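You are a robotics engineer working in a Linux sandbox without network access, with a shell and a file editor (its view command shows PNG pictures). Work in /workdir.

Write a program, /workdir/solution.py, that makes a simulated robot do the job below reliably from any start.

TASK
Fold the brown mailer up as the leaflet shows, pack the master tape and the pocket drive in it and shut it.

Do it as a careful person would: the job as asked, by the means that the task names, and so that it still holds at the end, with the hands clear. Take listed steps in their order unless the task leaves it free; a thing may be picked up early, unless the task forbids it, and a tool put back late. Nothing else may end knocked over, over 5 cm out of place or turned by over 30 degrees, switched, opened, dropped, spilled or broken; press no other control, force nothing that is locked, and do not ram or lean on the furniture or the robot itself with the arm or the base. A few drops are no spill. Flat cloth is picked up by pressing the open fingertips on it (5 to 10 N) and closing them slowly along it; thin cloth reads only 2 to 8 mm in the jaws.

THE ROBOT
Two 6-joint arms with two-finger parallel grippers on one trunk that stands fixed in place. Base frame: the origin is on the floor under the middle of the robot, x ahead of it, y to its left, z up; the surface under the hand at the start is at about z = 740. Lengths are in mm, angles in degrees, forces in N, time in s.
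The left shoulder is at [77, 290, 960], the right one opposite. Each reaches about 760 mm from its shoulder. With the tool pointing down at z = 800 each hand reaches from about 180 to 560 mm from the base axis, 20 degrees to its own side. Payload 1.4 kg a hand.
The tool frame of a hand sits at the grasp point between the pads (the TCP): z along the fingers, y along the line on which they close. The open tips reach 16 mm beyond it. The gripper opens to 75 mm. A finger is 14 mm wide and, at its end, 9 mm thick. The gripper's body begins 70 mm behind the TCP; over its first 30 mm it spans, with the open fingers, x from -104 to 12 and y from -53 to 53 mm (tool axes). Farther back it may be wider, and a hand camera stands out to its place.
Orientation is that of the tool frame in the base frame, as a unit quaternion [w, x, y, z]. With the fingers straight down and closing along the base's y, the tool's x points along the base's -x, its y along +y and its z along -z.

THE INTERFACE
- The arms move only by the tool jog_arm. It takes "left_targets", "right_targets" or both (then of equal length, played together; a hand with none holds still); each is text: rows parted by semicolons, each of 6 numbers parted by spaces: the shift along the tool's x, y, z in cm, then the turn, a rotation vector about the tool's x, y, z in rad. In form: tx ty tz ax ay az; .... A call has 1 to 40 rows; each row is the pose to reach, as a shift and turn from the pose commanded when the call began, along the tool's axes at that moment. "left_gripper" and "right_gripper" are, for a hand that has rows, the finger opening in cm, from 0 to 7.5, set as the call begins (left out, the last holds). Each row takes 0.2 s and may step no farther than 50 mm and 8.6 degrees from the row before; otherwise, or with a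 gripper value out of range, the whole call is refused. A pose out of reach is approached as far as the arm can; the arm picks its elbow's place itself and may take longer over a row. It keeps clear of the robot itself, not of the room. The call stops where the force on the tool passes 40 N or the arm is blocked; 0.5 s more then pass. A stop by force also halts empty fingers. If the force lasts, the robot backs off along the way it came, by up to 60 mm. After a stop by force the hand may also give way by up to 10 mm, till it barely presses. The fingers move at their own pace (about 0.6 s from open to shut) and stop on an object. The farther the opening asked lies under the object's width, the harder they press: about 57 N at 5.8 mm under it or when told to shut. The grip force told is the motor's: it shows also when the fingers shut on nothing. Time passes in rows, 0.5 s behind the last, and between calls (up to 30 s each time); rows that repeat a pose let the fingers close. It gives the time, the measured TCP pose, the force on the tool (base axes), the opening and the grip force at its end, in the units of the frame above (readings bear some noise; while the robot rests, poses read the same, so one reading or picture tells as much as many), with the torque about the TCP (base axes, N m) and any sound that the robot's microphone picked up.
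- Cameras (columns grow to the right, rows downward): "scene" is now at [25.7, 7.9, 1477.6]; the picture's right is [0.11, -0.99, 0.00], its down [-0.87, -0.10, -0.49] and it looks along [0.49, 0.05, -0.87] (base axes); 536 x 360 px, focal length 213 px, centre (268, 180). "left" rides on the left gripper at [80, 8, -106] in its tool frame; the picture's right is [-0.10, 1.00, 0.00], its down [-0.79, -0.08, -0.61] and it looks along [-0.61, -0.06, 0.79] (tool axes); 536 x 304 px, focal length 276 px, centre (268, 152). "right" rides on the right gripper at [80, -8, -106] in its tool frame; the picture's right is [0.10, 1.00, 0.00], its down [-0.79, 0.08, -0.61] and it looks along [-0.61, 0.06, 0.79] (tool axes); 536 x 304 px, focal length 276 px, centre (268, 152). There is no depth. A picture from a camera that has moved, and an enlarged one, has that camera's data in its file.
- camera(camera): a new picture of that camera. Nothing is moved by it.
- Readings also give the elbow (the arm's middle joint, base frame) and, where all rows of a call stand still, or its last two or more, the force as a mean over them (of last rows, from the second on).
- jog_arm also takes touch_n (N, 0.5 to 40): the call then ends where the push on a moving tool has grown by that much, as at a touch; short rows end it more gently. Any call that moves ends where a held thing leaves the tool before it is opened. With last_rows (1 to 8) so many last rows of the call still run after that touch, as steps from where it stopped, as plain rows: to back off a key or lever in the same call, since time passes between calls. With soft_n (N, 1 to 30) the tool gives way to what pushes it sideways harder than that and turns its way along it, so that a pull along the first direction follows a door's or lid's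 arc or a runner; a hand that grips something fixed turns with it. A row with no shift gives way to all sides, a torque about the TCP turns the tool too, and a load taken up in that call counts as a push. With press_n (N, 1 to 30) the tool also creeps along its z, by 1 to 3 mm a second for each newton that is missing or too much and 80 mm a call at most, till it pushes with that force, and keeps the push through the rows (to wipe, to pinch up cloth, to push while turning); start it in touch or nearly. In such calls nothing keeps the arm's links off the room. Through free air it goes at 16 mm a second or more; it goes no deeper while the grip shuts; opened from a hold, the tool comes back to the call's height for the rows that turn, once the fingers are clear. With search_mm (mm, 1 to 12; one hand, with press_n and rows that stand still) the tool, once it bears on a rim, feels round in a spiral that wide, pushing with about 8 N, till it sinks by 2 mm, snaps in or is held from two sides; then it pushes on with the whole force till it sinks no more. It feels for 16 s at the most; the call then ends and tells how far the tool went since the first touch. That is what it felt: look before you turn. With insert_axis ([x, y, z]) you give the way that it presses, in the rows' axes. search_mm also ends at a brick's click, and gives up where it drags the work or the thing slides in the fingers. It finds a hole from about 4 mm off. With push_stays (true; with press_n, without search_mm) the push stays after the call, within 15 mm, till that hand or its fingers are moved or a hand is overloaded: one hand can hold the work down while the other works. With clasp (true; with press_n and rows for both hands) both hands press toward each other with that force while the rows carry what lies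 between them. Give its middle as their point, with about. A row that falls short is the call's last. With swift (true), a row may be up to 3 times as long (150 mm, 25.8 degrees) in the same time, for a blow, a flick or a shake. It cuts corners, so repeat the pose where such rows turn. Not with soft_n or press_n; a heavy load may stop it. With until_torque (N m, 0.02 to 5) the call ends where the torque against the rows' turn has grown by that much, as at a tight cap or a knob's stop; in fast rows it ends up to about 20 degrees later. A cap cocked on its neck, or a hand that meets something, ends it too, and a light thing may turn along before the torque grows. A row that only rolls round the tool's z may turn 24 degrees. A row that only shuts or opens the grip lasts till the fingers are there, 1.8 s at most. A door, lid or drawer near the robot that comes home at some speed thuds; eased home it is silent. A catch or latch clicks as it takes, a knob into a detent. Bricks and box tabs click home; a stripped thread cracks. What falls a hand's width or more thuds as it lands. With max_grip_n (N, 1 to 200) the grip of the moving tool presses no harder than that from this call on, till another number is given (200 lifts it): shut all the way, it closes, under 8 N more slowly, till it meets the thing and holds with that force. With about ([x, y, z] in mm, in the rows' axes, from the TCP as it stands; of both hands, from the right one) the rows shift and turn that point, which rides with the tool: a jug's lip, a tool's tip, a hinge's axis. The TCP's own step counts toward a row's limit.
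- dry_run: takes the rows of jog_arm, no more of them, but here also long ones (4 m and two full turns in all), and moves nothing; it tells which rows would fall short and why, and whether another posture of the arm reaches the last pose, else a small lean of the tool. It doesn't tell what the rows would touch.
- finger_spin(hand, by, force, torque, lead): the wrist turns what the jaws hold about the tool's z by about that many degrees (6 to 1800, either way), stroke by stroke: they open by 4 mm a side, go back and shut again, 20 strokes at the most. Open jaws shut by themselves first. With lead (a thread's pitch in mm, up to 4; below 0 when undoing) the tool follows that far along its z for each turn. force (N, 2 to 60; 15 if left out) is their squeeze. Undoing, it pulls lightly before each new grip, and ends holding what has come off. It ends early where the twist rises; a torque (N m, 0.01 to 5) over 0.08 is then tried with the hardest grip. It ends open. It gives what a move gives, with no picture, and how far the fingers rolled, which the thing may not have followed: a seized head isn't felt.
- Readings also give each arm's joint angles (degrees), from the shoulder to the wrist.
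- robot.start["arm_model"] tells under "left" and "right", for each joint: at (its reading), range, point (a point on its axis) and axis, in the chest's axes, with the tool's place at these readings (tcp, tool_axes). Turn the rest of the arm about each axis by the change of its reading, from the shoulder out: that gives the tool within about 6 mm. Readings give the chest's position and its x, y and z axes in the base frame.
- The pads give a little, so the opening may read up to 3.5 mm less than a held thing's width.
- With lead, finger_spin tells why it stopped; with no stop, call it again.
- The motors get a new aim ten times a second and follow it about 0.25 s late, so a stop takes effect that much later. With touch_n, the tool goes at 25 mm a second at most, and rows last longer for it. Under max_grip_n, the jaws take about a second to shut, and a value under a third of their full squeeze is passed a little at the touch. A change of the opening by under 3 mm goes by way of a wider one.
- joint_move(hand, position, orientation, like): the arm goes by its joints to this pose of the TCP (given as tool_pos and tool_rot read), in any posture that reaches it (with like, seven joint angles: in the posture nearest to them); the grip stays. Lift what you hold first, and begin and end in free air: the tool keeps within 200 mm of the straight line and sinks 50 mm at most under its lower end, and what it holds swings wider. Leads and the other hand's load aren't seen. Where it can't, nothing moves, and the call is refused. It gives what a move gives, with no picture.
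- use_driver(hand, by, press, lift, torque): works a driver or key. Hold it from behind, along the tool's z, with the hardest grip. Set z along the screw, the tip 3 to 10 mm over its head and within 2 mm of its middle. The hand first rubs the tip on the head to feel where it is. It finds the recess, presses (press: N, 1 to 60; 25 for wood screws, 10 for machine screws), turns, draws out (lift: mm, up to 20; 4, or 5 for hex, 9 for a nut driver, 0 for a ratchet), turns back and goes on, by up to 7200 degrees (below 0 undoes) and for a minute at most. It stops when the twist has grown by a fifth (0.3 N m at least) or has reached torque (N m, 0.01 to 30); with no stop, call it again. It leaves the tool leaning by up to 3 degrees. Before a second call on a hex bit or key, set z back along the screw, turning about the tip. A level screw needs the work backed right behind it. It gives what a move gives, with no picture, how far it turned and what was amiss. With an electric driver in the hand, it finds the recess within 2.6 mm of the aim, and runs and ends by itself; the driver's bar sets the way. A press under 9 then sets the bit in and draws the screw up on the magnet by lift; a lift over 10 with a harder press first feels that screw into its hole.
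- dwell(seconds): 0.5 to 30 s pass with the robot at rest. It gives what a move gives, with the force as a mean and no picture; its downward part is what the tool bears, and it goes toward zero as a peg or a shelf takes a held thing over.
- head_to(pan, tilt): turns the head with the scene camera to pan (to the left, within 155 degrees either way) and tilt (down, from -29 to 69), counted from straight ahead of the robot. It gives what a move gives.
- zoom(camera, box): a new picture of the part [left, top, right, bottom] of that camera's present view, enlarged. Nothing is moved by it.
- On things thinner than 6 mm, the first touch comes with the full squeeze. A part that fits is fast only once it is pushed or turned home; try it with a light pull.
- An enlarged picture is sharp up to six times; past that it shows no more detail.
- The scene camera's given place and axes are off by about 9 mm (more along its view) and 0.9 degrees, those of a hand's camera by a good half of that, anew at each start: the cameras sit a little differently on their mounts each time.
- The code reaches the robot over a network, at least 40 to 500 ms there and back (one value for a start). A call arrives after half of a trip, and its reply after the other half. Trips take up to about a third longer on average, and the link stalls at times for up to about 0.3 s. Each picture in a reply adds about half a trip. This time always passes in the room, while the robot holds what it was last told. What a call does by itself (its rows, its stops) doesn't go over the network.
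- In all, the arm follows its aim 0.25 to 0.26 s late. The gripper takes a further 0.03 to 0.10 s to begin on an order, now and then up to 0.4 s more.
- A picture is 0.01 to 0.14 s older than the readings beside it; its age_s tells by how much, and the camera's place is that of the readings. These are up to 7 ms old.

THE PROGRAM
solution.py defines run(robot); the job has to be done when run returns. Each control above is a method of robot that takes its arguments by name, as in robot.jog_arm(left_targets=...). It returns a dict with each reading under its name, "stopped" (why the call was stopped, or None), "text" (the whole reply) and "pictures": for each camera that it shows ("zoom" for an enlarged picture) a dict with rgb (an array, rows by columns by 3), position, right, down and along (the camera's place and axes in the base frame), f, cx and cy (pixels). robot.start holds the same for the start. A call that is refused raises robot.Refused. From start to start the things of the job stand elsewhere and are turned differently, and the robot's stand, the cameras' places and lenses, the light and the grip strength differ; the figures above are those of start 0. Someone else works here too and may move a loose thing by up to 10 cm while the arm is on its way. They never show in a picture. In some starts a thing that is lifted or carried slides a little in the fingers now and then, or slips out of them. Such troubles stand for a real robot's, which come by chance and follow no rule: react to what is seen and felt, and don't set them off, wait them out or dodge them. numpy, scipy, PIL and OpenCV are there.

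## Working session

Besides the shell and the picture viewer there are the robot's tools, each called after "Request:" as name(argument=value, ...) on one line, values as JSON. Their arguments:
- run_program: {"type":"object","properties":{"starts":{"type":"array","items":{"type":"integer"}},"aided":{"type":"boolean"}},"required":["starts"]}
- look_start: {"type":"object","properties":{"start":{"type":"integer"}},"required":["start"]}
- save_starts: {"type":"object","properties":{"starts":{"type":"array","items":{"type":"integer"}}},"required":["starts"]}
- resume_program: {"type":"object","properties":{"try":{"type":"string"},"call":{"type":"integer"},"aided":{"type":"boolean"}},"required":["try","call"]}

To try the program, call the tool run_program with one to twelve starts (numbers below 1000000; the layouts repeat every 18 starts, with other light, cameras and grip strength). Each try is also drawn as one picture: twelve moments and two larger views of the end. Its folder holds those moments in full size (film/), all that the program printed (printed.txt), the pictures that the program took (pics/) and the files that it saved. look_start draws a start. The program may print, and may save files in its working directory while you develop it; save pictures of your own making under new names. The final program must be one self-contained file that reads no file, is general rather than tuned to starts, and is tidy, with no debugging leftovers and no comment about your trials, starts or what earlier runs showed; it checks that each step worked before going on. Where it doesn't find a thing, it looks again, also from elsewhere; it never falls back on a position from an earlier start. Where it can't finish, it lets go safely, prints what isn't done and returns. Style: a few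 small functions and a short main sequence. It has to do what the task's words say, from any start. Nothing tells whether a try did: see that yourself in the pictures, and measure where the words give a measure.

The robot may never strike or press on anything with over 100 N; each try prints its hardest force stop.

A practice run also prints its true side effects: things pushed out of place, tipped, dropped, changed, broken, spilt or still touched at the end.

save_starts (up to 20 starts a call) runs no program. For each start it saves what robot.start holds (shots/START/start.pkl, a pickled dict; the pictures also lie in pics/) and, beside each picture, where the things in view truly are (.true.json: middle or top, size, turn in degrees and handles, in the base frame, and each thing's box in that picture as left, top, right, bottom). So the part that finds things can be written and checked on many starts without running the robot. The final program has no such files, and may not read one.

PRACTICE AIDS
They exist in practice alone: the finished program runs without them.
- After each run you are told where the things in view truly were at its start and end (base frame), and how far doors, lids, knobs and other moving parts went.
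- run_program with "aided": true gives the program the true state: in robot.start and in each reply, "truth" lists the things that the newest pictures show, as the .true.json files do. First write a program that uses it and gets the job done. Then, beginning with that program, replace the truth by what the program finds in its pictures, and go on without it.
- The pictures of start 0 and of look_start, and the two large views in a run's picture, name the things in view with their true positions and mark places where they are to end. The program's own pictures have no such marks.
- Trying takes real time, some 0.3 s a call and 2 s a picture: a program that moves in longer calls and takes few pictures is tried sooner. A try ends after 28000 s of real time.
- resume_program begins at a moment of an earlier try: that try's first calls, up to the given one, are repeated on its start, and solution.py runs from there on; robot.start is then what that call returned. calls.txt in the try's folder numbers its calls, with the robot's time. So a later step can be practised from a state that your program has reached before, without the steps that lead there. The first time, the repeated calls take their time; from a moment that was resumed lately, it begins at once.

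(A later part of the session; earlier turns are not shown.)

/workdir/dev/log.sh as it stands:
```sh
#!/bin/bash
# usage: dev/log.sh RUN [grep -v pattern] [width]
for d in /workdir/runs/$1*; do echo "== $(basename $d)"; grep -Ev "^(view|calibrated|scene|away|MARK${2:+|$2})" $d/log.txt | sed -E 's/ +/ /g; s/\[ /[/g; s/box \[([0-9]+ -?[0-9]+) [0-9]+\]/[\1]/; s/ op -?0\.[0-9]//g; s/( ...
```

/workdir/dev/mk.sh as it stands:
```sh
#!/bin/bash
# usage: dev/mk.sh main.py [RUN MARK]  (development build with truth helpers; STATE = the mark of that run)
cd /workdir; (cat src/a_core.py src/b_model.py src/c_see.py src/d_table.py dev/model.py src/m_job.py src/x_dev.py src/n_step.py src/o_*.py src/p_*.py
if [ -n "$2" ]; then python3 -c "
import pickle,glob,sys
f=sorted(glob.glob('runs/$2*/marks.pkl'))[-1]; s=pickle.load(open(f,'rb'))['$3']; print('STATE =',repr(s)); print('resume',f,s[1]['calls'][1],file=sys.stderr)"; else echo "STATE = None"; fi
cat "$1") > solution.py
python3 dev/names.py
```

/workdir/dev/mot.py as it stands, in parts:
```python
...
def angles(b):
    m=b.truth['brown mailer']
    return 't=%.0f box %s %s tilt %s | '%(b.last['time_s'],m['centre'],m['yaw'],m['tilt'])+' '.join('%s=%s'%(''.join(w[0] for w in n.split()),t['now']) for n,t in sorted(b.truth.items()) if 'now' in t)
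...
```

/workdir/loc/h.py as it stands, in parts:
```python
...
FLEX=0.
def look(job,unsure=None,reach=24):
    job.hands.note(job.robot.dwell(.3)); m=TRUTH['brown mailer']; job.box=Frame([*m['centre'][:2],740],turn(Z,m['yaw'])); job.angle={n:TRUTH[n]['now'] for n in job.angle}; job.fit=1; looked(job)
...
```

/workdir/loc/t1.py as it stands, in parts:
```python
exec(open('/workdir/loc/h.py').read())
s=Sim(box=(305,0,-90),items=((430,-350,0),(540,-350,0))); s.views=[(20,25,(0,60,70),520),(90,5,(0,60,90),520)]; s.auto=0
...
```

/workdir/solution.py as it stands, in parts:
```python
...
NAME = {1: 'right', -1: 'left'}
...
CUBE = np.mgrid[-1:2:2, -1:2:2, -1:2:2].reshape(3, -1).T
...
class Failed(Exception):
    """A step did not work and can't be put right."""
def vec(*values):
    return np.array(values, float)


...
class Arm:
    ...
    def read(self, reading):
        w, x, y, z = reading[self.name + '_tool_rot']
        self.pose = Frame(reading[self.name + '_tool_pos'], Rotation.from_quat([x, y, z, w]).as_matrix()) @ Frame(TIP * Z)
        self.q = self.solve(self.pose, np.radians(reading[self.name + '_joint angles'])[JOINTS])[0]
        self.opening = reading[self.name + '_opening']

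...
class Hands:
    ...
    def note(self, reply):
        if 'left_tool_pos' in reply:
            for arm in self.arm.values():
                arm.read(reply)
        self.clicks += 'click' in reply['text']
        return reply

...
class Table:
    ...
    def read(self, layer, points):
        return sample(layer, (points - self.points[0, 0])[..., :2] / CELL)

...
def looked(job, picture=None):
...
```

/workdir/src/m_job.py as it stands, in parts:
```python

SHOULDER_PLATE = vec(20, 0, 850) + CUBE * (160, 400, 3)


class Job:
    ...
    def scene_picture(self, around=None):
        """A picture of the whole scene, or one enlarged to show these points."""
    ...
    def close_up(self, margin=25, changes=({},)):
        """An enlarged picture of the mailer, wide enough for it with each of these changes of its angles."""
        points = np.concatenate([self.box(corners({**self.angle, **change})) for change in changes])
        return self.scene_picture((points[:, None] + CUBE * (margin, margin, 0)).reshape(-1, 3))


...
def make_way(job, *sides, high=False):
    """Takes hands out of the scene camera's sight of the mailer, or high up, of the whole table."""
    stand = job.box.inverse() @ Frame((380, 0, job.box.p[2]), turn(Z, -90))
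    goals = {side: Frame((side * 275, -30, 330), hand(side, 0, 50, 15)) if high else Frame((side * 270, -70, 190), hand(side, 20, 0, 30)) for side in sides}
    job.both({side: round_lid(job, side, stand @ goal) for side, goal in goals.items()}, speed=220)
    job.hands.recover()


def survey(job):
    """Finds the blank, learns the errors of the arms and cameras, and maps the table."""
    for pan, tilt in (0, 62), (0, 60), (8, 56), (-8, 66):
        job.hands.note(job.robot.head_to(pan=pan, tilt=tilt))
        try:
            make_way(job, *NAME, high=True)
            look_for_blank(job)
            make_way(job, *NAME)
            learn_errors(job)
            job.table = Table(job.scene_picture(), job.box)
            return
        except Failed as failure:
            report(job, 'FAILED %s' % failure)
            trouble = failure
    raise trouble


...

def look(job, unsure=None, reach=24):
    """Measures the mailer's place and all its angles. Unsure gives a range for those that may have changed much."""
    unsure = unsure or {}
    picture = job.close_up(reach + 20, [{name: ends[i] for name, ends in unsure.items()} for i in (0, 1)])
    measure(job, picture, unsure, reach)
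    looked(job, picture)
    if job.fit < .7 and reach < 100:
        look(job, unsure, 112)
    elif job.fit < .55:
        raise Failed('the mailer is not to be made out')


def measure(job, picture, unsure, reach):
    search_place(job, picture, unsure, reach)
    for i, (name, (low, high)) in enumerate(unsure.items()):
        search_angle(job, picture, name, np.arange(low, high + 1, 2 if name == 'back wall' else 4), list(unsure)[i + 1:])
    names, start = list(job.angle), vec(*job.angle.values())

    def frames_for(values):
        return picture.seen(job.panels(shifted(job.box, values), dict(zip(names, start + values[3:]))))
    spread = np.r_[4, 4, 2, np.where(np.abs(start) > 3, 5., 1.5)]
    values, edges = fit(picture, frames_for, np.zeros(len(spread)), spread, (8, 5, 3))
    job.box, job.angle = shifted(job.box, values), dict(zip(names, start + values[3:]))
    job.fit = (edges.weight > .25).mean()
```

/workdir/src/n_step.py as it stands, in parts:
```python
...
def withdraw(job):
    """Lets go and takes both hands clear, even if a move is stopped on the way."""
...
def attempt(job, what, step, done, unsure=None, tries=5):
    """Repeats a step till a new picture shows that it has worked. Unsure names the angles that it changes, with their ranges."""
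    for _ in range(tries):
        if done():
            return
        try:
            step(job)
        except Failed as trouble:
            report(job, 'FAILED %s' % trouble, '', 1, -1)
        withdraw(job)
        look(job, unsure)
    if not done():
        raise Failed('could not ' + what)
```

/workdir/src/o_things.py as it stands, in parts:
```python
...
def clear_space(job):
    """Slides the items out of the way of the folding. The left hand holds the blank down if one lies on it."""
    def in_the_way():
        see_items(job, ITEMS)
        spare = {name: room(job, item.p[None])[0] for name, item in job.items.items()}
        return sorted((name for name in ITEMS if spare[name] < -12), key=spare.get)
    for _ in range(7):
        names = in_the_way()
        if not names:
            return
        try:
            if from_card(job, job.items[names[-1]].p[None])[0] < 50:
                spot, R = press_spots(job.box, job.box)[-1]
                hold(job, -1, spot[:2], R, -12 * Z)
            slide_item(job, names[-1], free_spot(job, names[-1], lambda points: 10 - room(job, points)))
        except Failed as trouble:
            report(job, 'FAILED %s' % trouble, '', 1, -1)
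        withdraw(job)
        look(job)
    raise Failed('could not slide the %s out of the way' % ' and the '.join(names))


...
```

```bash
cd /workdir; python3 - <<'E'
s=open('src/m_job.py').read()
old=s[s.index("def look(job, unsure=None, reach=24):"):s.index("def measure(")]
new='''def look(job, unsure=None):
    """Measures the mailer's place and all its angles. Unsure gives a range for those that may have changed much."""
    unsure, known, results = unsure or {}, (job.box, job.angle), []
    for reach in 24, 112:
        picture = job.close_up(reach + 20, [{name: ends[i] for name, ends in unsure.items()} for i in (0, 1)])
        job.angle = dict(job.angle)
        try:
            results.append((measure(job, picture, unsure, reach), job.box, job.angle))
            job.fit = results[-1][0]; looked(job, picture)
        finally:
            job.box, job.angle = known
        if results[-1][0] > .7:
            break
    share, box, angle = max(results, key=lambda result: result[0])
    if share < .55:
        raise Failed('the mailer is not to be made out')
    job.box, job.angle = box, angle


def look_well(job, unsure=None):
    """Looks at the mailer; if need be again, with the hands high up and the head turned."""
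    for pan, tilt in HEAD_POSES[1:]:
        with suppress(Failed):
            return look(job, unsure)
        make_way(job, *NAME, high=True)
        job.hands.note(job.robot.head_to(pan=pan, tilt=tilt))
        job.scene_picture()
    look(job, unsure)


'''
s=s.replace(old,new)
s=s.replace("""    job.fit = (edges.weight > .25).mean()""","""    return (edges.weight > .25).mean()""")
s=s.replace('''def measure(job, picture, unsure, reach):
''','''def measure(job, picture, unsure, reach):
    """Fits the model to a picture, and gives the share of its edges that are found."""
''')
s=s.replace("for pan, tilt in (0, 62), (0, 60), (8, 56), (-8, 66):","for pan, tilt in HEAD_POSES:")
s=s.replace("SHOULDER_PLATE = vec(20, 0, 850) + CUBE * (160, 400, 3)\n","SHOULDER_PLATE = vec(20, 0, 850) + CUBE * (160, 400, 3)\nHEAD_POSES = (0, 62), (0, 60), (8, 56), (-8, 66)\n")
open('src/m_job.py','w').write(s)
s=open('src/n_step.py').read()
s=s.replace("        look(job, unsure)\n","        look_well(job, unsure)\n")
open('src/n_step.py','w').write(s)
s=open('src/o_things.py').read()
s=s.replace("        withdraw(job)\n        look(job)\n","        withdraw(job)\n        look_well(job)\n")
open('src/o_things.py','w').write(s)
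s=open('loc/h.py').read()
s=s.replace("def look(job,unsure=None,reach=24):","def look(job,unsure=None):")
open('loc/h.py','w').write(s)
E
dev/mk.sh dev/m17.py; grep -n "looked\|job.fit" solution.py | head; grep -h "^look" runs/048*/log.txt | awk '{print $4}' | sort -n | uniq -c | head -60 | tr '\n' ' '
```

```text
undefined: none
875:            job.fit = results[-1][0]; looked(job, picture)
966:def looked(job, picture=None):
968:    s = 'look      #%d fit %.2f box %s %.1f' % (CALLS[0], job.fit, job.box.p, job.box.yaw)
      4 0.04       5 0.05       1 0.13       1 0.14       1 0.18       1 0.22       1 0.23       1 0.30       1 0.32       1 0.33       1 0.43       1 0.45       1 0.48       3 0.85       6 0.86       1 0.87       2 0.88       3 0.89       3 0.90       5 0.91       4 0.92       6 0.93       8 0.94      15 0.95      19 0.96      25 0.97      19 0.98      17 0.99 
```

Request:
run_program(starts=[1,3,15,16,8,0], aided=true)

```text
start 1: the program ran to its end; ended at 991 s after 436 calls; force stops 0; side effects: none; picture: runs/049_start1/film.png
truly, at the start (base frame, mm): brown mailer middle [296.0, 113.0, 742.0], turned 178.0 degrees; master tape middle [210.0, -247.0, 748.0], turned 146.0 degrees; brown mailer inside top [296.0, 109.0, 743.0], turned 178.0 degrees; pocket drive middle [340.0, -332.0, 748.0], turned -95.0 degrees; brown mailer back wall middle [293.0, 31.0, 742.0], turned to -0.1 degrees (shut 90.0, open 0.0); brown mailer left back ear middle [396.0, 29.0, 742.0], turned to -0.0 degrees (shut 90.0, open 0.0); brown mailer left outer wall middle [410.0, 109.0, 742.0], turned to -0.0 degrees (shut 90.0, open 0.0); brown mailer front wall middle [299.0, 195.0, 742.0], turned to -0.0 degrees (shut 90.0, open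 0.0); brown mailer left wall top middle [444.0, 107.0, 742.0], turned to -0.0 degrees (shut 90.0, open 0.0); brown mailer lid middle [290.0, -49.0, 742.0], turned to -0.0 degrees (shut 90.0, open 0.0); brown mailer left front ear middle [402.0, 190.0, 742.0], turned to -0.0 degrees (shut 90.0, open 0.0); brown mailer right back ear middle [191.0, 36.0, 742.0], turned to -0.0 degrees (shut 90.0, open 0.0); brown mailer right outer wall middle [182.0, 117.0, 742.0], turned to -0.0 degrees (shut 90.0, open 0.0); brown mailer left lid wing middle [384.0, -53.0, 742.0], turned to -0.0 degrees (shut 90.0, open 0.0); brown mailer left inner wall middle [477.0, 106.0, 742.0], turned to -0.0 degrees (shut 90.0, open 0.0); brown mailer right front ear middle [197.0, 197.0, 742.0], turned to -0.0 degrees (shut 90.0, open 0.0)
truly, at the end (base frame, mm): brown mailer middle [407.0, 25.0, 741.0], turned -92.0 degrees; master tape middle [210.0, -247.0, 748.0], turned 146.0 degrees; brown mailer left wall top middle [410.0, 106.0, 803.0], turned to 79.6 degrees (shut 90.0, open 0.0); brown mailer left front ear middle [381.0, 107.0, 771.0], turned to 89.6 degrees (shut 90.0, open 0.0); green plug middle [323.0, 441.0, 746.0], turned -90.0 degrees; brown mailer left outer wall middle [411.0, 109.0, 772.0], turned to 89.6 degrees (shut 90.0, open 0.0); brown mailer left inner wall middle [410.0, 102.0, 774.0], turned to 99.6 degrees (shut 90.0, open 0.0); brown mailer left lid wing middle [411.0, 94.0, 778.0], turned to 99.4 degrees (shut 90.0, open 0.0); brown mailer right wall top middle [404.0, -55.0, 803.0], turned to 79.9 degrees (shut 90.0, open 0.0); brown mailer left back ear middle [439.0, 104.0, 770.0], turned to 89.5 degrees (shut 90.0, open 0.0); brown mailer right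 front ear middle [374.0, -53.0, 771.0], turned to 89.6 degrees (shut 90.0, open 0.0); green synth lead middle [228.0, 462.0, 743.0]; green plug middle [323.0, 483.0, 746.0], turned -90.0 degrees; brown mailer right outer wall middle [404.0, -58.0, 772.0], turned to 89.6 degrees (shut 90.0, open 0.0); brown mailer right inner wall middle [404.0, -51.0, 774.0], turned to 99.3 degrees (shut 90.0, open 0.0); brown mailer right lid wing middle [406.0, -43.0, 778.0], turned to 99.1 degrees (shut 90.0, open 0.0)
truly, parts that move: brown mailer back wall turns from 90 (shut) to 0 (open) degrees: -0.1 at the start, -0.1 to 92.7 on the way, 91.2 at the end; brown mailer left back ear turns from 90 (shut) to 0 (open) degrees: -0 at the start, -1.6 to 151.2 on the way, 89.5 at the end; brown mailer left outer wall turns from 90 (shut) to 0 (open) degrees: -0 at the start, -0 to 90.4 on the way, 89.6 at the end; brown mailer front wall turns from 90 (shut) to 0 (open) degrees: -0 at the start, -0 to 144.6 on the way, 89.2 at the end; brown mailer left wall top turns from 90 (shut) to 0 (open) degrees: -0 at the start, -0.1 to 96.4 on the way, 79.6 at the end; brown mailer lid turns from 90 (shut) to 0 (open) degrees: -0 at the start, -4.2 to 91.5 on the way, 91.5 at the end; brown mailer left front ear turns from 90 (shut) to 0 (open) degrees: -0 at the start, -17.7 to 168 on the way, 89.6 at the end; brown mailer right back ear turns from 90 (shut) to 0 (open) degrees: -0 at the start, -1.7 to 144.9 on the way, 89.5 at the end

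start 3: the program ran to its end; ended at 775 s after 353 calls; force stops 1, the hardest at 40 N; side effects: none; picture: runs/049_start3/film.png
truly, at the start (base frame, mm): brown mailer middle [311.0, 96.0, 742.0], turned 54.0 degrees; master tape middle [423.0, -137.0, 748.0], turned -99.0 degrees; brown mailer inside top [308.0, 98.0, 743.0], turned 54.0 degrees; pocket drive middle [607.0, 62.0, 748.0], turned -12.0 degrees; brown mailer right back ear middle [306.0, 226.0, 742.0], turned to -0.0 degrees (shut 90.0, open 0.0); brown mailer right outer wall middle [378.0, 187.0, 742.0], turned to -0.0 degrees (shut 90.0, open 0.0); brown mailer right wall top middle [398.0, 215.0, 742.0], turned to -0.0 degrees (shut 90.0, open 0.0); brown mailer right inner wall middle [418.0, 241.0, 742.0], turned to -0.0 degrees (shut 90.0, open 0.0); brown mailer right lid wing middle [236.0, 268.0, 742.0], turned to -0.0 degrees (shut 90.0, open 0.0); brown mailer back wall middle [245.0, 144.0, 742.0], turned to -0.1 degrees (shut 90.0, open 0.0); brown mailer right front ear middle [436.0, 131.0, 742.0], turned to 0.0 degrees (shut 90.0, open 0.0); brown mailer lid middle [180.0, 192.0, 742.0], turned to -0.0 degrees (shut 90.0, open 0.0); brown mailer front wall middle [377.0, 47.0, 742.0], turned to -0.0 degrees (shut 90.0, open 0.0); mailer leaflet middle [460.0, 471.0, 873.0], turned -42.0 degrees; brown mailer left back ear middle [185.0, 60.0, 742.0], turned to -0.0 degrees (shut 90.0, open 0.0); brown mailer left outer wall middle [243.0, 4.0, 742.0], turned to -0.0 degrees (shut 90.0, open 0.0)
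truly, at the end (base frame, mm): brown mailer middle [379.0, 223.0, 741.0], turned -143.0 degrees; master tape middle [619.0, -164.0, 748.0], turned -99.0 degrees; brown mailer inside top [381.0, 220.0, 743.0], turned -143.0 degrees; pocket drive middle [396.0, 64.0, 748.0], turned 86.0 degrees; brown mailer tuck flap middle [416.0, 175.0, 929.0], turned to 1.1 degrees (shut 90.0, open 0.0); brown mailer lid middle [414.0, 177.0, 852.0], turned to 0.4 degrees (shut 90.0, open 0.0); brown mailer right wall top middle [315.0, 174.0, 803.0], turned to 79.9 degrees (shut 90.0, open 0.0); brown mailer front wall middle [346.0, 266.0, 772.0], turned to 85.8 degrees (shut 90.0, open 0.0); brown mailer right lid wing middle [339.0, 120.0, 852.0], turned to 1.3 degrees (shut 90.0, open 0.0); brown mailer left wall top middle [443.0, 272.0, 803.0], turned to 81.7 degrees (shut 90.0, open 0.0); brown mailer left lid wing middle [489.0, 234.0, 852.0], turned to -2.5 degrees (shut 90.0, open 0.0); brown mailer right inner wall middle [318.0, 177.0, 774.0], turned to 99.3 degrees (shut 90.0, open 0.0); brown mailer right outer wall middle [313.0, 172.0, 772.0], turned to 89.6 degrees (shut 90.0, open 0.0); brown mailer left front ear middle [424.0, 296.0, 772.0], turned to 89.4 degrees (shut 90.0, open 0.0); brown mailer left inner wall middle [440.0, 270.0, 774.0], turned to 97.6 degrees (shut 90.0, open 0.0); brown mailer left outer wall middle [445.0, 274.0, 772.0], turned to 89.6 degrees (shut 90.0, open 0.0)
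truly, parts that move: brown mailer right back ear turns from 90 (shut) to 0 (open) degrees: -0 at the start, -0.1 to 141.2 on the way, 89.4 at the end; brown mailer right outer wall turns from 90 (shut) to 0 (open) degrees: -0 at the start, -0 to 90.4 on the way, 89.6 at the end; brown mailer right wall top turns from 90 (shut) to 0 (open) degrees: -0 at the start, -0.2 to 98 on the way, 79.9 at the end; brown mailer right inner wall turns from 90 (shut) to 0 (open) degrees: -0 at the start, -0 to 110.8 on the way, 99.3 at the end; brown mailer right lid wing turns from 90 (shut) to 0 (open) degrees: -0 at the start, -1 to 1.3 on the way, 1.3 at the end; brown mailer back wall turns from 90 (shut) to 0 (open) degrees: -0.1 at the start, -0.1 to 92.7 on the way, 86.7 at the end; brown mailer right front ear turns from 90 (shut) to 0 (open) degrees: 0 at the start, -20.9 to 170.3 on the way, 89.4 at the end; brown mailer lid turns from 90 (shut) to 0 (open) degrees: -0 at the start, -2.1 to 7.4 on the way, 0.4 at the end

start 15: the program ran to its end; ended at 866 s after 471 calls; force stops 0; side effects: none; picture: runs/049_start15/film.png
truly, at the start (base frame, mm): brown mailer middle [367.0, 123.0, 742.0], turned -22.0 degrees; master tape middle [579.0, -128.0, 748.0], turned 136.0 degrees; brown mailer inside top [369.0, 127.0, 743.0], turned -22.0 degrees; pocket drive middle [557.0, 59.0, 751.0], turned -160.0 degrees; brown mailer back wall middle [398.0, 199.0, 741.0], turned to 0.0 degrees (shut 90.0, open 0.0); brown mailer left back ear middle [302.0, 236.0, 741.0], turned to 0.0 degrees (shut 90.0, open 0.0); brown mailer left outer wall middle [262.0, 165.0, 742.0], turned to -0.0 degrees (shut 90.0, open 0.0); brown mailer left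 wall top middle [230.0, 178.0, 741.0], turned to -0.0 degrees (shut 90.0, open 0.0); brown mailer lid middle [428.0, 274.0, 741.0], turned to -0.0 degrees (shut 90.0, open 0.0); brown mailer front wall middle [337.0, 47.0, 742.0], turned to -0.0 degrees (shut 90.0, open 0.0); brown mailer left lid wing middle [340.0, 309.0, 741.0], turned to 0.0 degrees (shut 90.0, open 0.0); brown mailer left front ear middle [242.0, 86.0, 742.0], turned to -0.0 degrees (shut 90.0, open 0.0); brown mailer left inner wall middle [199.0, 190.0, 741.0], turned to -0.0 degrees (shut 90.0, open 0.0); brown mailer right back ear middle [492.0, 160.0, 741.0], turned to 0.0 degrees (shut 90.0, open 0.0); brown mailer right outer wall middle [473.0, 81.0, 742.0], turned to 0.0 degrees (shut 90.0, open 0.0); brown mailer right lid wing middle [515.0, 239.0, 741.0], turned to 0.0 degrees (shut 90.0, open 0.0)
truly, at the end (base frame, mm): brown mailer middle [385.0, 39.0, 741.0], turned -90.0 degrees; master tape middle [542.0, -162.0, 748.0], turned 84.0 degrees; brown mailer inside top [389.0, 39.0, 743.0], turned -90.0 degrees; pocket drive middle [633.0, -138.0, 748.0], turned -166.0 degrees; brown mailer left lid wing middle [440.0, 133.0, 852.0], turned to -3.2 degrees (shut 90.0, open 0.0); brown mailer left wall top middle [385.0, 119.0, 803.0], turned to 80.6 degrees (shut 90.0, open 0.0); brown mailer left front ear middle [356.0, 119.0, 771.0], turned to 89.4 degrees (shut 90.0, open 0.0); brown mailer left outer wall middle [385.0, 122.0, 772.0], turned to 89.6 degrees (shut 90.0, open 0.0); brown mailer left inner wall middle [385.0, 115.0, 774.0], turned to 98.6 degrees (shut 90.0, open 0.0); brown mailer left back ear middle [415.0, 119.0, 771.0], turned to 89.4 degrees (shut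 90.0, open 0.0); brown mailer right lid wing middle [439.0, -55.0, 852.0], turned to -0.2 degrees (shut 90.0, open 0.0); brown mailer tuck flap middle [440.0, 39.0, 929.0], turned to -0.2 degrees (shut 90.0, open 0.0); brown mailer right wall top middle [386.0, -42.0, 803.0], turned to 80.0 degrees (shut 90.0, open 0.0); brown mailer lid middle [439.0, 39.0, 852.0], turned to 1.2 degrees (shut 90.0, open 0.0); brown mailer right front ear middle [356.0, -42.0, 771.0], turned to 89.4 degrees (shut 90.0, open 0.0); brown mailer right outer wall middle [386.0, -45.0, 772.0], turned to 89.6 degrees (shut 90.0, open 0.0)
truly, parts that move: brown mailer back wall turns from 90 (shut) to 0 (open) degrees: 0 at the start, -0.4 to 91.3 on the way, 88.3 at the end; brown mailer left back ear turns from 90 (shut) to 0 (open) degrees: 0 at the start, -0.7 to 159.1 on the way, 89.4 at the end; brown mailer left outer wall turns from 90 (shut) to 0 (open) degrees: -0 at the start, -0 to 90.4 on the way, 89.6 at the end; brown mailer left wall top turns from 90 (shut) to 0 (open) degrees: -0 at the start, -0.2 to 99.1 on the way, 80.6 at the end; brown mailer lid turns from 90 (shut) to 0 (open) degrees: -0 at the start, -1.6 to 8.4 on the way, 1.2 at the end; brown mailer front wall turns from 90 (shut) to 0 (open) degrees: -0 at the start, -0 to 145 on the way, 89.2 at the end; brown mailer left lid wing turns from 90 (shut) to 0 (open) degrees: 0 at the start, -28.1 to 51.3 on the way, -3.2 at the end; brown mailer left front ear turns from 90 (shut) to 0 (open) degrees: -0 at the start, -18.8 to 169.8 on the way, 89.4 at the end

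start 16: the program ran to its end; ended at 1042 s after 564 calls; force stops 3, the hardest at 45 N; side effects: none; picture: runs/049_start16/film.png
truly, at the start (base frame, mm): brown mailer middle [254.0, -24.0, 742.0], turned -53.0 degrees; master tape middle [483.0, -112.0, 748.0], turned -152.0 degrees; brown mailer inside top [257.0, -22.0, 743.0], turned -53.0 degrees; pocket drive middle [316.0, -208.0, 750.0], turned 95.0 degrees; brown mailer back wall middle [319.0, 25.0, 742.0], turned to -0.0 degrees (shut 90.0, open 0.0); brown mailer left back ear middle [256.0, 106.0, 742.0], turned to 0.0 degrees (shut 90.0, open 0.0); brown mailer left outer wall middle [185.0, 67.0, 742.0], turned to -0.0 degrees (shut 90.0, open 0.0); brown mailer lid middle [383.0, 74.0, 742.0], turned to 0.0 degrees (shut 90.0, open 0.0); brown mailer left lid wing middle [326.0, 149.0, 742.0], turned to 0.0 degrees (shut 90.0, open 0.0); brown mailer front wall middle [189.0, -74.0, 742.0], turned to 0.0 degrees (shut 90.0, open 0.0); brown mailer right back ear middle [380.0, -57.0, 742.0], turned to -0.0 degrees (shut 90.0, open 0.0); brown mailer right outer wall middle [323.0, -115.0, 742.0], turned to -0.0 degrees (shut 90.0, open 0.0); brown mailer right lid wing middle [440.0, -1.0, 742.0], turned to -0.0 degrees (shut 90.0, open 0.0); brown mailer tuck flap middle [444.0, 120.0, 741.0], turned to 0.0 degrees (shut 90.0, open 0.0); brown mailer right front ear middle [252.0, -155.0, 742.0], turned to -0.0 degrees (shut 90.0, open 0.0); brown mailer right wall top middle [343.0, -142.0, 741.0], turned to 0.0 degrees (shut 90.0, open 0.0)
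truly, at the end (base frame, mm): brown mailer middle [387.0, 25.0, 741.0], turned -91.0 degrees; master tape middle [500.0, -263.0, 748.0], turned -162.0 degrees; brown mailer inside top [391.0, 25.0, 743.0], turned -91.0 degrees; pocket drive middle [317.0, -347.0, 748.0], turned 95.0 degrees; brown mailer left wall top middle [390.0, 147.0, 793.0], turned to 20.0 degrees (shut 90.0, open 0.0); brown mailer left inner wall middle [390.0, 122.0, 811.0], turned to 78.4 degrees (shut 90.0, open 0.0); brown mailer left lid wing middle [442.0, 118.0, 852.0], turned to -3.1 degrees (shut 90.0, open 0.0); brown mailer left outer wall middle [390.0, 127.0, 766.0], turned to 52.0 degrees (shut 90.0, open 0.0); brown mailer right lid wing middle [436.0, -71.0, 853.0], turned to 0.0 degrees (shut 90.0, open 0.0); brown mailer left front ear middle [361.0, 103.0, 770.0], turned to 95.7 degrees (shut 90.0, open 0.0); green plug middle [323.0, 441.0, 746.0], turned -90.0 degrees; brown mailer right wall top middle [385.0, -55.0, 803.0], turned to 80.1 degrees (shut 90.0, open 0.0); brown mailer left back ear middle [418.0, 105.0, 770.0], turned to 87.4 degrees (shut 90.0, open 0.0); brown mailer right outer wall middle [385.0, -59.0, 772.0], turned to 89.6 degrees (shut 90.0, open 0.0); brown mailer tuck flap middle [438.0, 23.0, 929.0], turned to -0.6 degrees (shut 90.0, open 0.0); green plug middle [323.0, 483.0, 746.0], turned -90.0 degrees
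truly, parts that move: brown mailer back wall turns from 90 (shut) to 0 (open) degrees: -0 at the start, -0.5 to 92.7 on the way, 90.8 at the end; brown mailer left back ear turns from 90 (shut) to 0 (open) degrees: 0 at the start, -2.8 to 152.5 on the way, 87.4 at the end; brown mailer left outer wall turns from 90 (shut) to 0 (open) degrees: -0 at the start, -0 to 91.1 on the way, 52 at the end; brown mailer lid turns from 90 (shut) to 0 (open) degrees: 0 at the start, -3.3 to 11 on the way, 0.2 at the end; brown mailer left lid wing turns from 90 (shut) to 0 (open) degrees: 0 at the start, -24.4 to 22.5 on the way, -3.1 at the end; brown mailer front wall turns from 90 (shut) to 0 (open) degrees: 0 at the start, 0 to 145.5 on the way, 91.2 at the end; brown mailer right back ear turns from 90 (shut) to 0 (open) degrees: -0 at the start, -2.8 to 149 on the way, 89.5 at the end; brown mailer right outer wall turns from 90 (shut) to 0 (open) degrees: -0 at the start, -0.1 to 90.4 on the way, 89.6 at the end

start 8: the program ran to its end; ended at 1010 s after 437 calls; force stops 0; side effects: none; picture: runs/049_start8/film.png
truly, at the start (base frame, mm): brown mailer middle [328.0, -68.0, 741.0], turned -126.0 degrees; master tape middle [487.0, -168.0, 751.0], turned -102.0 degrees; brown mailer inside top [331.0, -70.0, 743.0], turned -126.0 degrees; pocket drive middle [380.0, -296.0, 750.0], turned 22.0 degrees; brown mailer front wall middle [261.0, -20.0, 741.0], turned to 0.0 degrees (shut 90.0, open 0.0); brown mailer left front ear middle [322.0, 63.0, 741.0], turned to -0.0 degrees (shut 90.0, open 0.0); brown mailer left outer wall middle [394.0, 25.0, 741.0], turned to 0.0 degrees (shut 90.0, open 0.0); brown mailer right lid wing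 middle [405.0, -239.0, 741.0], turned to -0.0 degrees (shut 90.0, open 0.0); brown mailer right front ear middle [203.0, -104.0, 741.0], turned to -0.0 degrees (shut 90.0, open 0.0); brown mailer right back ear middle [334.0, -198.0, 741.0], turned to -0.0 degrees (shut 90.0, open 0.0); brown mailer left wall top middle [414.0, 53.0, 741.0], turned to 0.0 degrees (shut 90.0, open 0.0); brown mailer right inner wall middle [223.0, -215.0, 741.0], turned to -0.0 degrees (shut 90.0, open 0.0); brown mailer left inner wall middle [433.0, 79.0, 741.0], turned to 0.0 degrees (shut 90.0, open 0.0); brown mailer right wall top middle [242.0, -188.0, 741.0], turned to -0.0 degrees (shut 90.0, open 0.0); brown mailer right outer wall middle [262.0, -160.0, 741.0], turned to -0.0 degrees (shut 90.0, open 0.0); brown mailer back wall middle [395.0, -115.0, 741.0], turned to -0.0 degrees (shut 90.0, open 0.0)
truly, at the end (base frame, mm): brown mailer middle [379.0, 11.0, 741.0], turned -94.0 degrees; master tape middle [467.0, -446.0, 748.0], turned -102.0 degrees; brown mailer inside top [383.0, 11.0, 743.0], turned -94.0 degrees; green plug middle [373.0, 391.0, 746.0], turned -90.0 degrees; brown mailer left wall top middle [385.0, 91.0, 803.0], turned to 78.6 degrees (shut 90.0, open 0.0); green synth lead middle [278.0, 412.0, 743.0]; brown mailer left front ear middle [355.0, 93.0, 771.0], turned to 89.5 degrees (shut 90.0, open 0.0); brown mailer right wall top middle [373.0, -69.0, 803.0], turned to 78.7 degrees (shut 90.0, open 0.0); brown mailer left outer wall middle [385.0, 94.0, 772.0], turned to 89.7 degrees (shut 90.0, open 0.0); brown mailer left inner wall middle [384.0, 87.0, 774.0], turned to 100.5 degrees (shut 90.0, open 0.0); green plug middle [373.0, 433.0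, 746.0], turned -90.0 degrees; brown mailer left lid wing middle [385.0, 79.0, 778.0], turned to 99.5 degrees (shut 90.0, open 0.0); brown mailer right outer wall middle [373.0, -72.0, 772.0], turned to 89.7 degrees (shut 90.0, open 0.0); brown mailer left back ear middle [413.0, 89.0, 770.0], turned to 89.5 degrees (shut 90.0, open 0.0); brown mailer right inner wall middle [373.0, -65.0, 774.0], turned to 100.5 degrees (shut 90.0, open 0.0); brown mailer right lid wing middle [375.0, -58.0, 778.0], turned to 97.6 degrees (shut 90.0, open 0.0)
truly, parts that move: brown mailer front wall turns from 90 (shut) to 0 (open) degrees: 0 at the start, 0 to 143.2 on the way, 89.2 at the end; brown mailer left front ear turns from 90 (shut) to 0 (open) degrees: -0 at the start, -14 to 169.8 on the way, 89.5 at the end; brown mailer left outer wall turns from 90 (shut) to 0 (open) degrees: 0 at the start, -0.1 to 90.4 on the way, 89.7 at the end; brown mailer right lid wing turns from 90 (shut) to 0 (open) degrees: -0 at the start, -1 to 167.1 on the way, 97.6 at the end; brown mailer right front ear turns from 90 (shut) to 0 (open) degrees: -0 at the start, -14 to 169.5 on the way, 89.5 at the end; brown mailer right back ear turns from 90 (shut) to 0 (open) degrees: -0 at the start, -1.3 to 143.4 on the way, 89.5 at the end; brown mailer left wall top turns from 90 (shut) to 0 (open) degrees: 0 at the start, -0.3 to 94.1 on the way, 78.6 at the end; brown mailer right inner wall turns from 90 (shut) to 0 (open) degrees: -0 at the start, -0.2 to 111.8 on the way, 100.5 at the end

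start 0: the program ran to its end; ended at 898 s after 449 calls; force stops 0; side effects: none; picture: runs/049_start0/film.png
truly, at the start (base frame, mm): brown mailer middle [476.0, 83.0, 742.0], turned -16.0 degrees; master tape middle [398.0, -150.0, 748.0], turned 117.0 degrees; brown mailer inside top [477.0, 87.0, 743.0], turned -16.0 degrees; pocket drive middle [524.0, -165.0, 748.0], turned 25.0 degrees; brown mailer left inner wall middle [302.0, 131.0, 742.0], turned to -0.0 degrees (shut 90.0, open 0.0); brown mailer left wall top middle [333.0, 123.0, 742.0], turned to -0.0 degrees (shut 90.0, open 0.0); brown mailer left outer wall middle [366.0, 114.0, 742.0], turned to -0.0 degrees (shut 90.0, open 0.0); brown mailer left back ear middle [399.0, 188.0, 742.0], turned to -0.0 degrees (shut 90.0, open 0.0); brown mailer left front ear middle [355.0, 33.0, 742.0], turned to -0.0 degrees (shut 90.0, open 0.0); brown mailer left lid wing middle [429.0, 265.0, 742.0], turned to -0.0 degrees (shut 90.0, open 0.0); brown mailer back wall middle [498.0, 162.0, 742.0], turned to -0.0 degrees (shut 90.0, open 0.0); brown mailer front wall middle [454.0, 4.0, 742.0], turned to -0.0 degrees (shut 90.0, open 0.0); brown mailer lid middle [519.0, 239.0, 742.0], turned to 0.0 degrees (shut 90.0, open 0.0); brown mailer right front ear middle [553.0, -22.0, 742.0], turned to -0.0 degrees (shut 90.0, open 0.0); brown mailer right back ear middle [596.0, 133.0, 742.0], turned to -0.0 degrees (shut 90.0, open 0.0); brown mailer tuck flap middle [540.0, 313.0, 741.0], turned to 0.0 degrees (shut 90.0, open 0.0)
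truly, at the end (base frame, mm): brown mailer middle [402.0, 19.0, 741.0], turned -94.0 degrees; brown mailer inside top [406.0, 18.0, 743.0], turned -94.0 degrees; brown mailer left wall top middle [408.0, 99.0, 803.0], turned to 79.0 degrees (shut 90.0, open 0.0); brown mailer left front ear middle [379.0, 101.0, 771.0], turned to 89.5 degrees (shut 90.0, open 0.0); brown mailer left outer wall middle [408.0, 102.0, 772.0], turned to 89.6 degrees (shut 90.0, open 0.0); brown mailer left inner wall middle [407.0, 95.0, 774.0], turned to 100.2 degrees (shut 90.0, open 0.0); brown mailer left lid wing middle [408.0, 86.0, 778.0], turned to 100.3 degrees (shut 90.0, open 0.0); brown mailer right wall top middle [396.0, -61.0, 803.0], turned to 79.3 degrees (shut 90.0, open 0.0); brown mailer left back ear middle [436.0, 96.0, 770.0], turned to 89.5 degrees (shut 90.0, open 0.0); brown mailer right front ear middle [367.0, -59.0, 771.0], turned to 89.5 degrees (shut 90.0, open 0.0); green synth lead middle [378.0, 462.0, 743.0]; brown mailer right outer wall middle [396.0, -65.0, 772.0], turned to 89.6 degrees (shut 90.0, open 0.0); brown mailer right inner wall middle [396.0, -58.0, 774.0], turned to 99.9 degrees (shut 90.0, open 0.0); brown mailer right lid wing middle [398.0, -50.0, 778.0], turned to 98.3 degrees (shut 90.0, open 0.0); brown mailer lid middle [402.0, 19.0, 800.0], turned to 91.5 degrees (shut 90.0, open 0.0); brown mailer front wall middle [350.0, 23.0, 772.0], turned to 89.2 degrees (shut 90.0, open 0.0)
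truly, parts that move: brown mailer left inner wall turns from 90 (shut) to 0 (open) degrees: -0 at the start, -0 to 112.5 on the way, 100.2 at the end; brown mailer left wall top turns from 90 (shut) to 0 (open) degrees: -0 at the start, -0.1 to 96.2 on the way, 79 at the end; brown mailer left outer wall turns from 90 (shut) to 0 (open) degrees: -0 at the start, -0 to 90.4 on the way, 89.6 at the end; brown mailer left back ear turns from 90 (shut) to 0 (open) degrees: -0 at the start, -1 to 148 on the way, 89.5 at the end; brown mailer left front ear turns from 90 (shut) to 0 (open) degrees: -0 at the start, -17.4 to 169.8 on the way, 89.5 at the end; brown mailer left lid wing turns from 90 (shut) to 0 (open) degrees: -0 at the start, -28.6 to 172 on the way, 100.3 at the end; brown mailer back wall turns from 90 (shut) to 0 (open) degrees: -0 at the start, -0 to 92.7 on the way, 91.2 at the end; brown mailer front wall turns from 90 (shut) to 0 (open) degrees: -0 at the start, -0.1 to 144.5 on the way, 89.2 at the end
```

```bash
cd /workdir
dev/log.sh 049_start1/ 2>/dev/null | head -1; for s in 1 8 0; do echo "== $s"; grep -E "^(saw|gripped|lowered|slid|FAILED|GAVE|DONE|STOPPED|MARK|  TEXT.*short|end)" runs/049_start$s/log.txt | sed -E 's/ +/ /g' | cut -c1-190; done
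```

```text
== calls.txt
== 1
saw #36 master tape 0.29 [621.5 14.5 740.6] -115 err [411.5 261.5] -82 tilt 0
saw #36 pocket drive 0.82 [ 338.5 -335.5 740.6] -96 err [-1.5 -3.5] -1 tilt 0
saw #38 master tape 0.60 [ 204.5 -251.5 740.6] 146 err [-5.5 -4.5] -0 tilt 0
saw #40 master tape 0.75 [ 206.5 -252.5 740.6] 146 err [-3.5 -5.5] -0 tilt 0
MARK placed 65
MARK back 115
MARK ears 165
 TEXT#298 left hand out of reach, approached as far as the arm can: row 4 (row 4: the arm would meet the robot's body; short by 3.0 mm and 1.0 degrees)
MARK tray 332
saw #333 master tape 0.55 [359.6 9.5 743.6] 92 err [149.6 256.5] -54 tilt 0
saw #334 pocket drive 0.13 [358.6 -3.5 760.6] -2 err [ 18.6 328.5] -86 tilt 0
saw #336 pocket drive 0.82 [ 338.5 -335.5 740.6] -96 err [-1.5 -3.5] -1 tilt 0
saw #339 pocket drive 0.68 [ 335. -336. 740.6] -94 err [-5. -4.] 1 tilt 0
gripped #341 t=753 box [386 28 741] -90/0 R [361. -48.7 7.9] F [ 0.3 0.2 -1.6] op 44.9
lowered #343 t=760 box [387 28 742] -91/0 l=0 fw=85 R [-0.7 2.3 31.3] F [ 0.1 0.2 -0.2] op 44.9
saw #349 pocket drive 0.71 [378.3 27.7 760.6] -92 err [-9.7 -2.3] -2 tilt 0
MARK packed 349
MARK tuck 367
STOPPED stopped in row 1 (right hand): the held thing left the tool; the commanded pose is now the measured one
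STOPPED stopped in row 3 (right hand): the held thing left the tool; the commanded pose is now the measured one
MARK wings 411
STOPPED stopped in row 3 (right hand): the held thing left the tool; the commanded pose is now the measured one
end #435 t=988 box [407 25 741] -92/0 fw=89? bw=91? l=92? tf=88? llw=99 rlw=99?
DONE
== 8
saw #36 master tape 0.75 [ 490.5 -170.5 740.3] -103 err [ 3.5 -2.5] -1 tilt 0
saw #36 pocket drive 0.77 [ 380.5 -299.5 740.3] 20 err [ 0.5 -3.5] -2 tilt 2
slid pocket drive #43 t=118 box [328 -68 742] -126/0 R [202.7 205.8 15.5] F [ 1.2 1.3 -6.6] op 0.4
saw #48 master tape 0.75 [ 490.5 -170.5 740.3] -103 err [ 3.5 -2.5] -1 tilt 0
saw #48 pocket drive 0.78 [ 376.5 -353.5 740.3] 22 err [-1.5 -3.5] -0 tilt 0
slid master tape #55 t=153 box [328 -68 742] -126/0 R [225.9 333.4 17.9] F [ 1. 1.4 -7. ] op 0.4
saw #60 master tape 0.68 [ 465.5 -448.5 740.3] -102 err [-1.5 -2.5] 0 tilt 0
saw #60 pocket drive 0.78 [ 376.5 -353.5 740.3] 22 err [-1.5 -3.5] -0 tilt 0
MARK placed 73
MARK back 123
MARK ears 173
 TEXT#197 right hand out of reach, approached as far as the arm can: row 4 (row 4: the arm would meet the robot's body; short by 12.0 mm and 2.0 degrees)
 TEXT#309 left hand out of reach, approached as far as the arm can: row 4 (row 4: the arm would meet the robot's body; short by 3.0 mm and 1.0 degrees)
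MARK tray 331
saw #332 master tape 0.59 [354.1 7.6 743.3] 92 err [-112.9 453.6] 14 tilt 0
saw #333 pocket drive 0.13 [352.1 -4.4 760.3] -2 err [-25.9 345.6] -24 tilt 0
saw #335 pocket drive 0.78 [ 376.5 -353.5 740.3] 22 err [-1.5 -3.5] -0 tilt 0
saw #338 pocket drive 0.71 [ 376. -354. 740.3] 22 err [-2. -4.] -0 tilt 0
gripped #340 t=767 box [379 24 741] -91/0 R [377.2 6.3 5.1] F [0.1 0. 0.5] op 44.8
lowered #342 t=775 box [379 24 741] -91/0 l=1 fw=84 R [ 1.5 3. 32.8] F [ 0. 0.1 -0.6] op 44.8
saw #348 pocket drive 0.70 [375. 22.5 760.3] 88 err [-6. -2.5] -0 tilt 0
MARK packed 348
MARK tuck 366
STOPPED stopped in row 1 (right hand): the held thing left the tool; the commanded pose is now the measured one
STOPPED stopped in row 1 (left hand): the held thing left the tool; the commanded pose is now the measured one
MARK wings 412
STOPPED stopped in row 6 (right hand): the held thing left the tool; the commanded pose is now the measured one
end #436 t=1007 box [379 11 741] -94/0 fw=89? bw=91? l=91? tf=88? llw=100 rlw=98?
DONE
== 0
saw #36 master tape 0.84 [ 398.5 -144.5 740.8] 117 err [0.5 5.5] 0 tilt 0
saw #36 pocket drive 0.75 [ 522.5 -160.5 740.8] 26 err [-1.5 4.5] 0 tilt 0
slid pocket drive #40 t=94 box [476 83 742] -16/0 R [ 84.8 -322.6 14.1] F [-0.3 -1.7 -6.4] op 0.0
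saw #45 master tape 0.84 [ 398.5 -144.5 740.8] 117 err [0.5 5.5] 0 tilt 0
saw #45 pocket drive 0.72 [ 473.5 -249.5 740.8] 24 err [-1.5 4.5] 0 tilt 0
slid master tape #49 t=118 box [476 83 742] -16/0 R [ -10.1 -457.9 15.3] F [ 0.5 -1.9 -6. ] op 0.0
saw #54 master tape 0.84 [ 342.5 -350.5 740.8] 117 err [1.5 6.5] 1 tilt 0
saw #54 pocket drive 0.72 [ 473.5 -249.5 740.8] 24 err [-1.5 4.5] 0 tilt 0
MARK placed 81
MARK back 131
MARK ears 181
MARK tray 325
saw #326 master tape 0.39 [368.6 5.7 743.8] 92 err [ 27.6 362.7] -24 tilt 0
saw #328 master tape 0.84 [ 342.5 -350.5 740.8] 117 err [1.5 6.5] 1 tilt 0
saw #331 master tape 0.78 [ 342. -354. 740.8] 117 err [1. 3.] 1 tilt 0
gripped #333 t=649 box [393 15 741] -89/0 R [370.6 -60.2 5.8] F [ 0. -0.1 0.2] op 56.5
lowered #335 t=659 box [397 16 741] -91/0 l=1? fw=85 R [-1.1 2.6 19.5] F [ 0. 0.6 -2. ] op 56.5
saw #341 master tape 0.69 [393.9 21.1 743.8] -88 err [-2.1 3.1] 0 tilt 0
saw #342 pocket drive 0.15 [370.9 42.1 760.8] -90 err [-99.1 291.1] 60 tilt 0
saw #344 pocket drive 0.70 [ 469.5 -244.5 740.8] 30 err [-0.5 4.5] 0 tilt 0
saw #347 pocket drive 0.68 [ 468. -250. 740.8] 32 err [-2. -1.] 2 tilt 0
gripped #349 t=682 box [395 16 741] -91/0 R [270.8 76.9 8.5] F [ 0.1 -0.1 -0.8] op 44.9
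lowered #351 t=689 box [394 19 741] -90/0 l=-1 fw=83 R [-0.9 2. 37. ] F [-0.1 0.8 -2.2] op 44.9
saw #357 pocket drive 0.57 [395.5 23.3 760.8] 93 err [-0.5 2.3] 2 tilt 0
MARK packed 357
MARK tuck 375
MARK wings 415
end #448 t=897 box [402 19 741] -94/0 fw=89? bw=91? l=92? tf=88? llw=100 rlw=98
DONE
```

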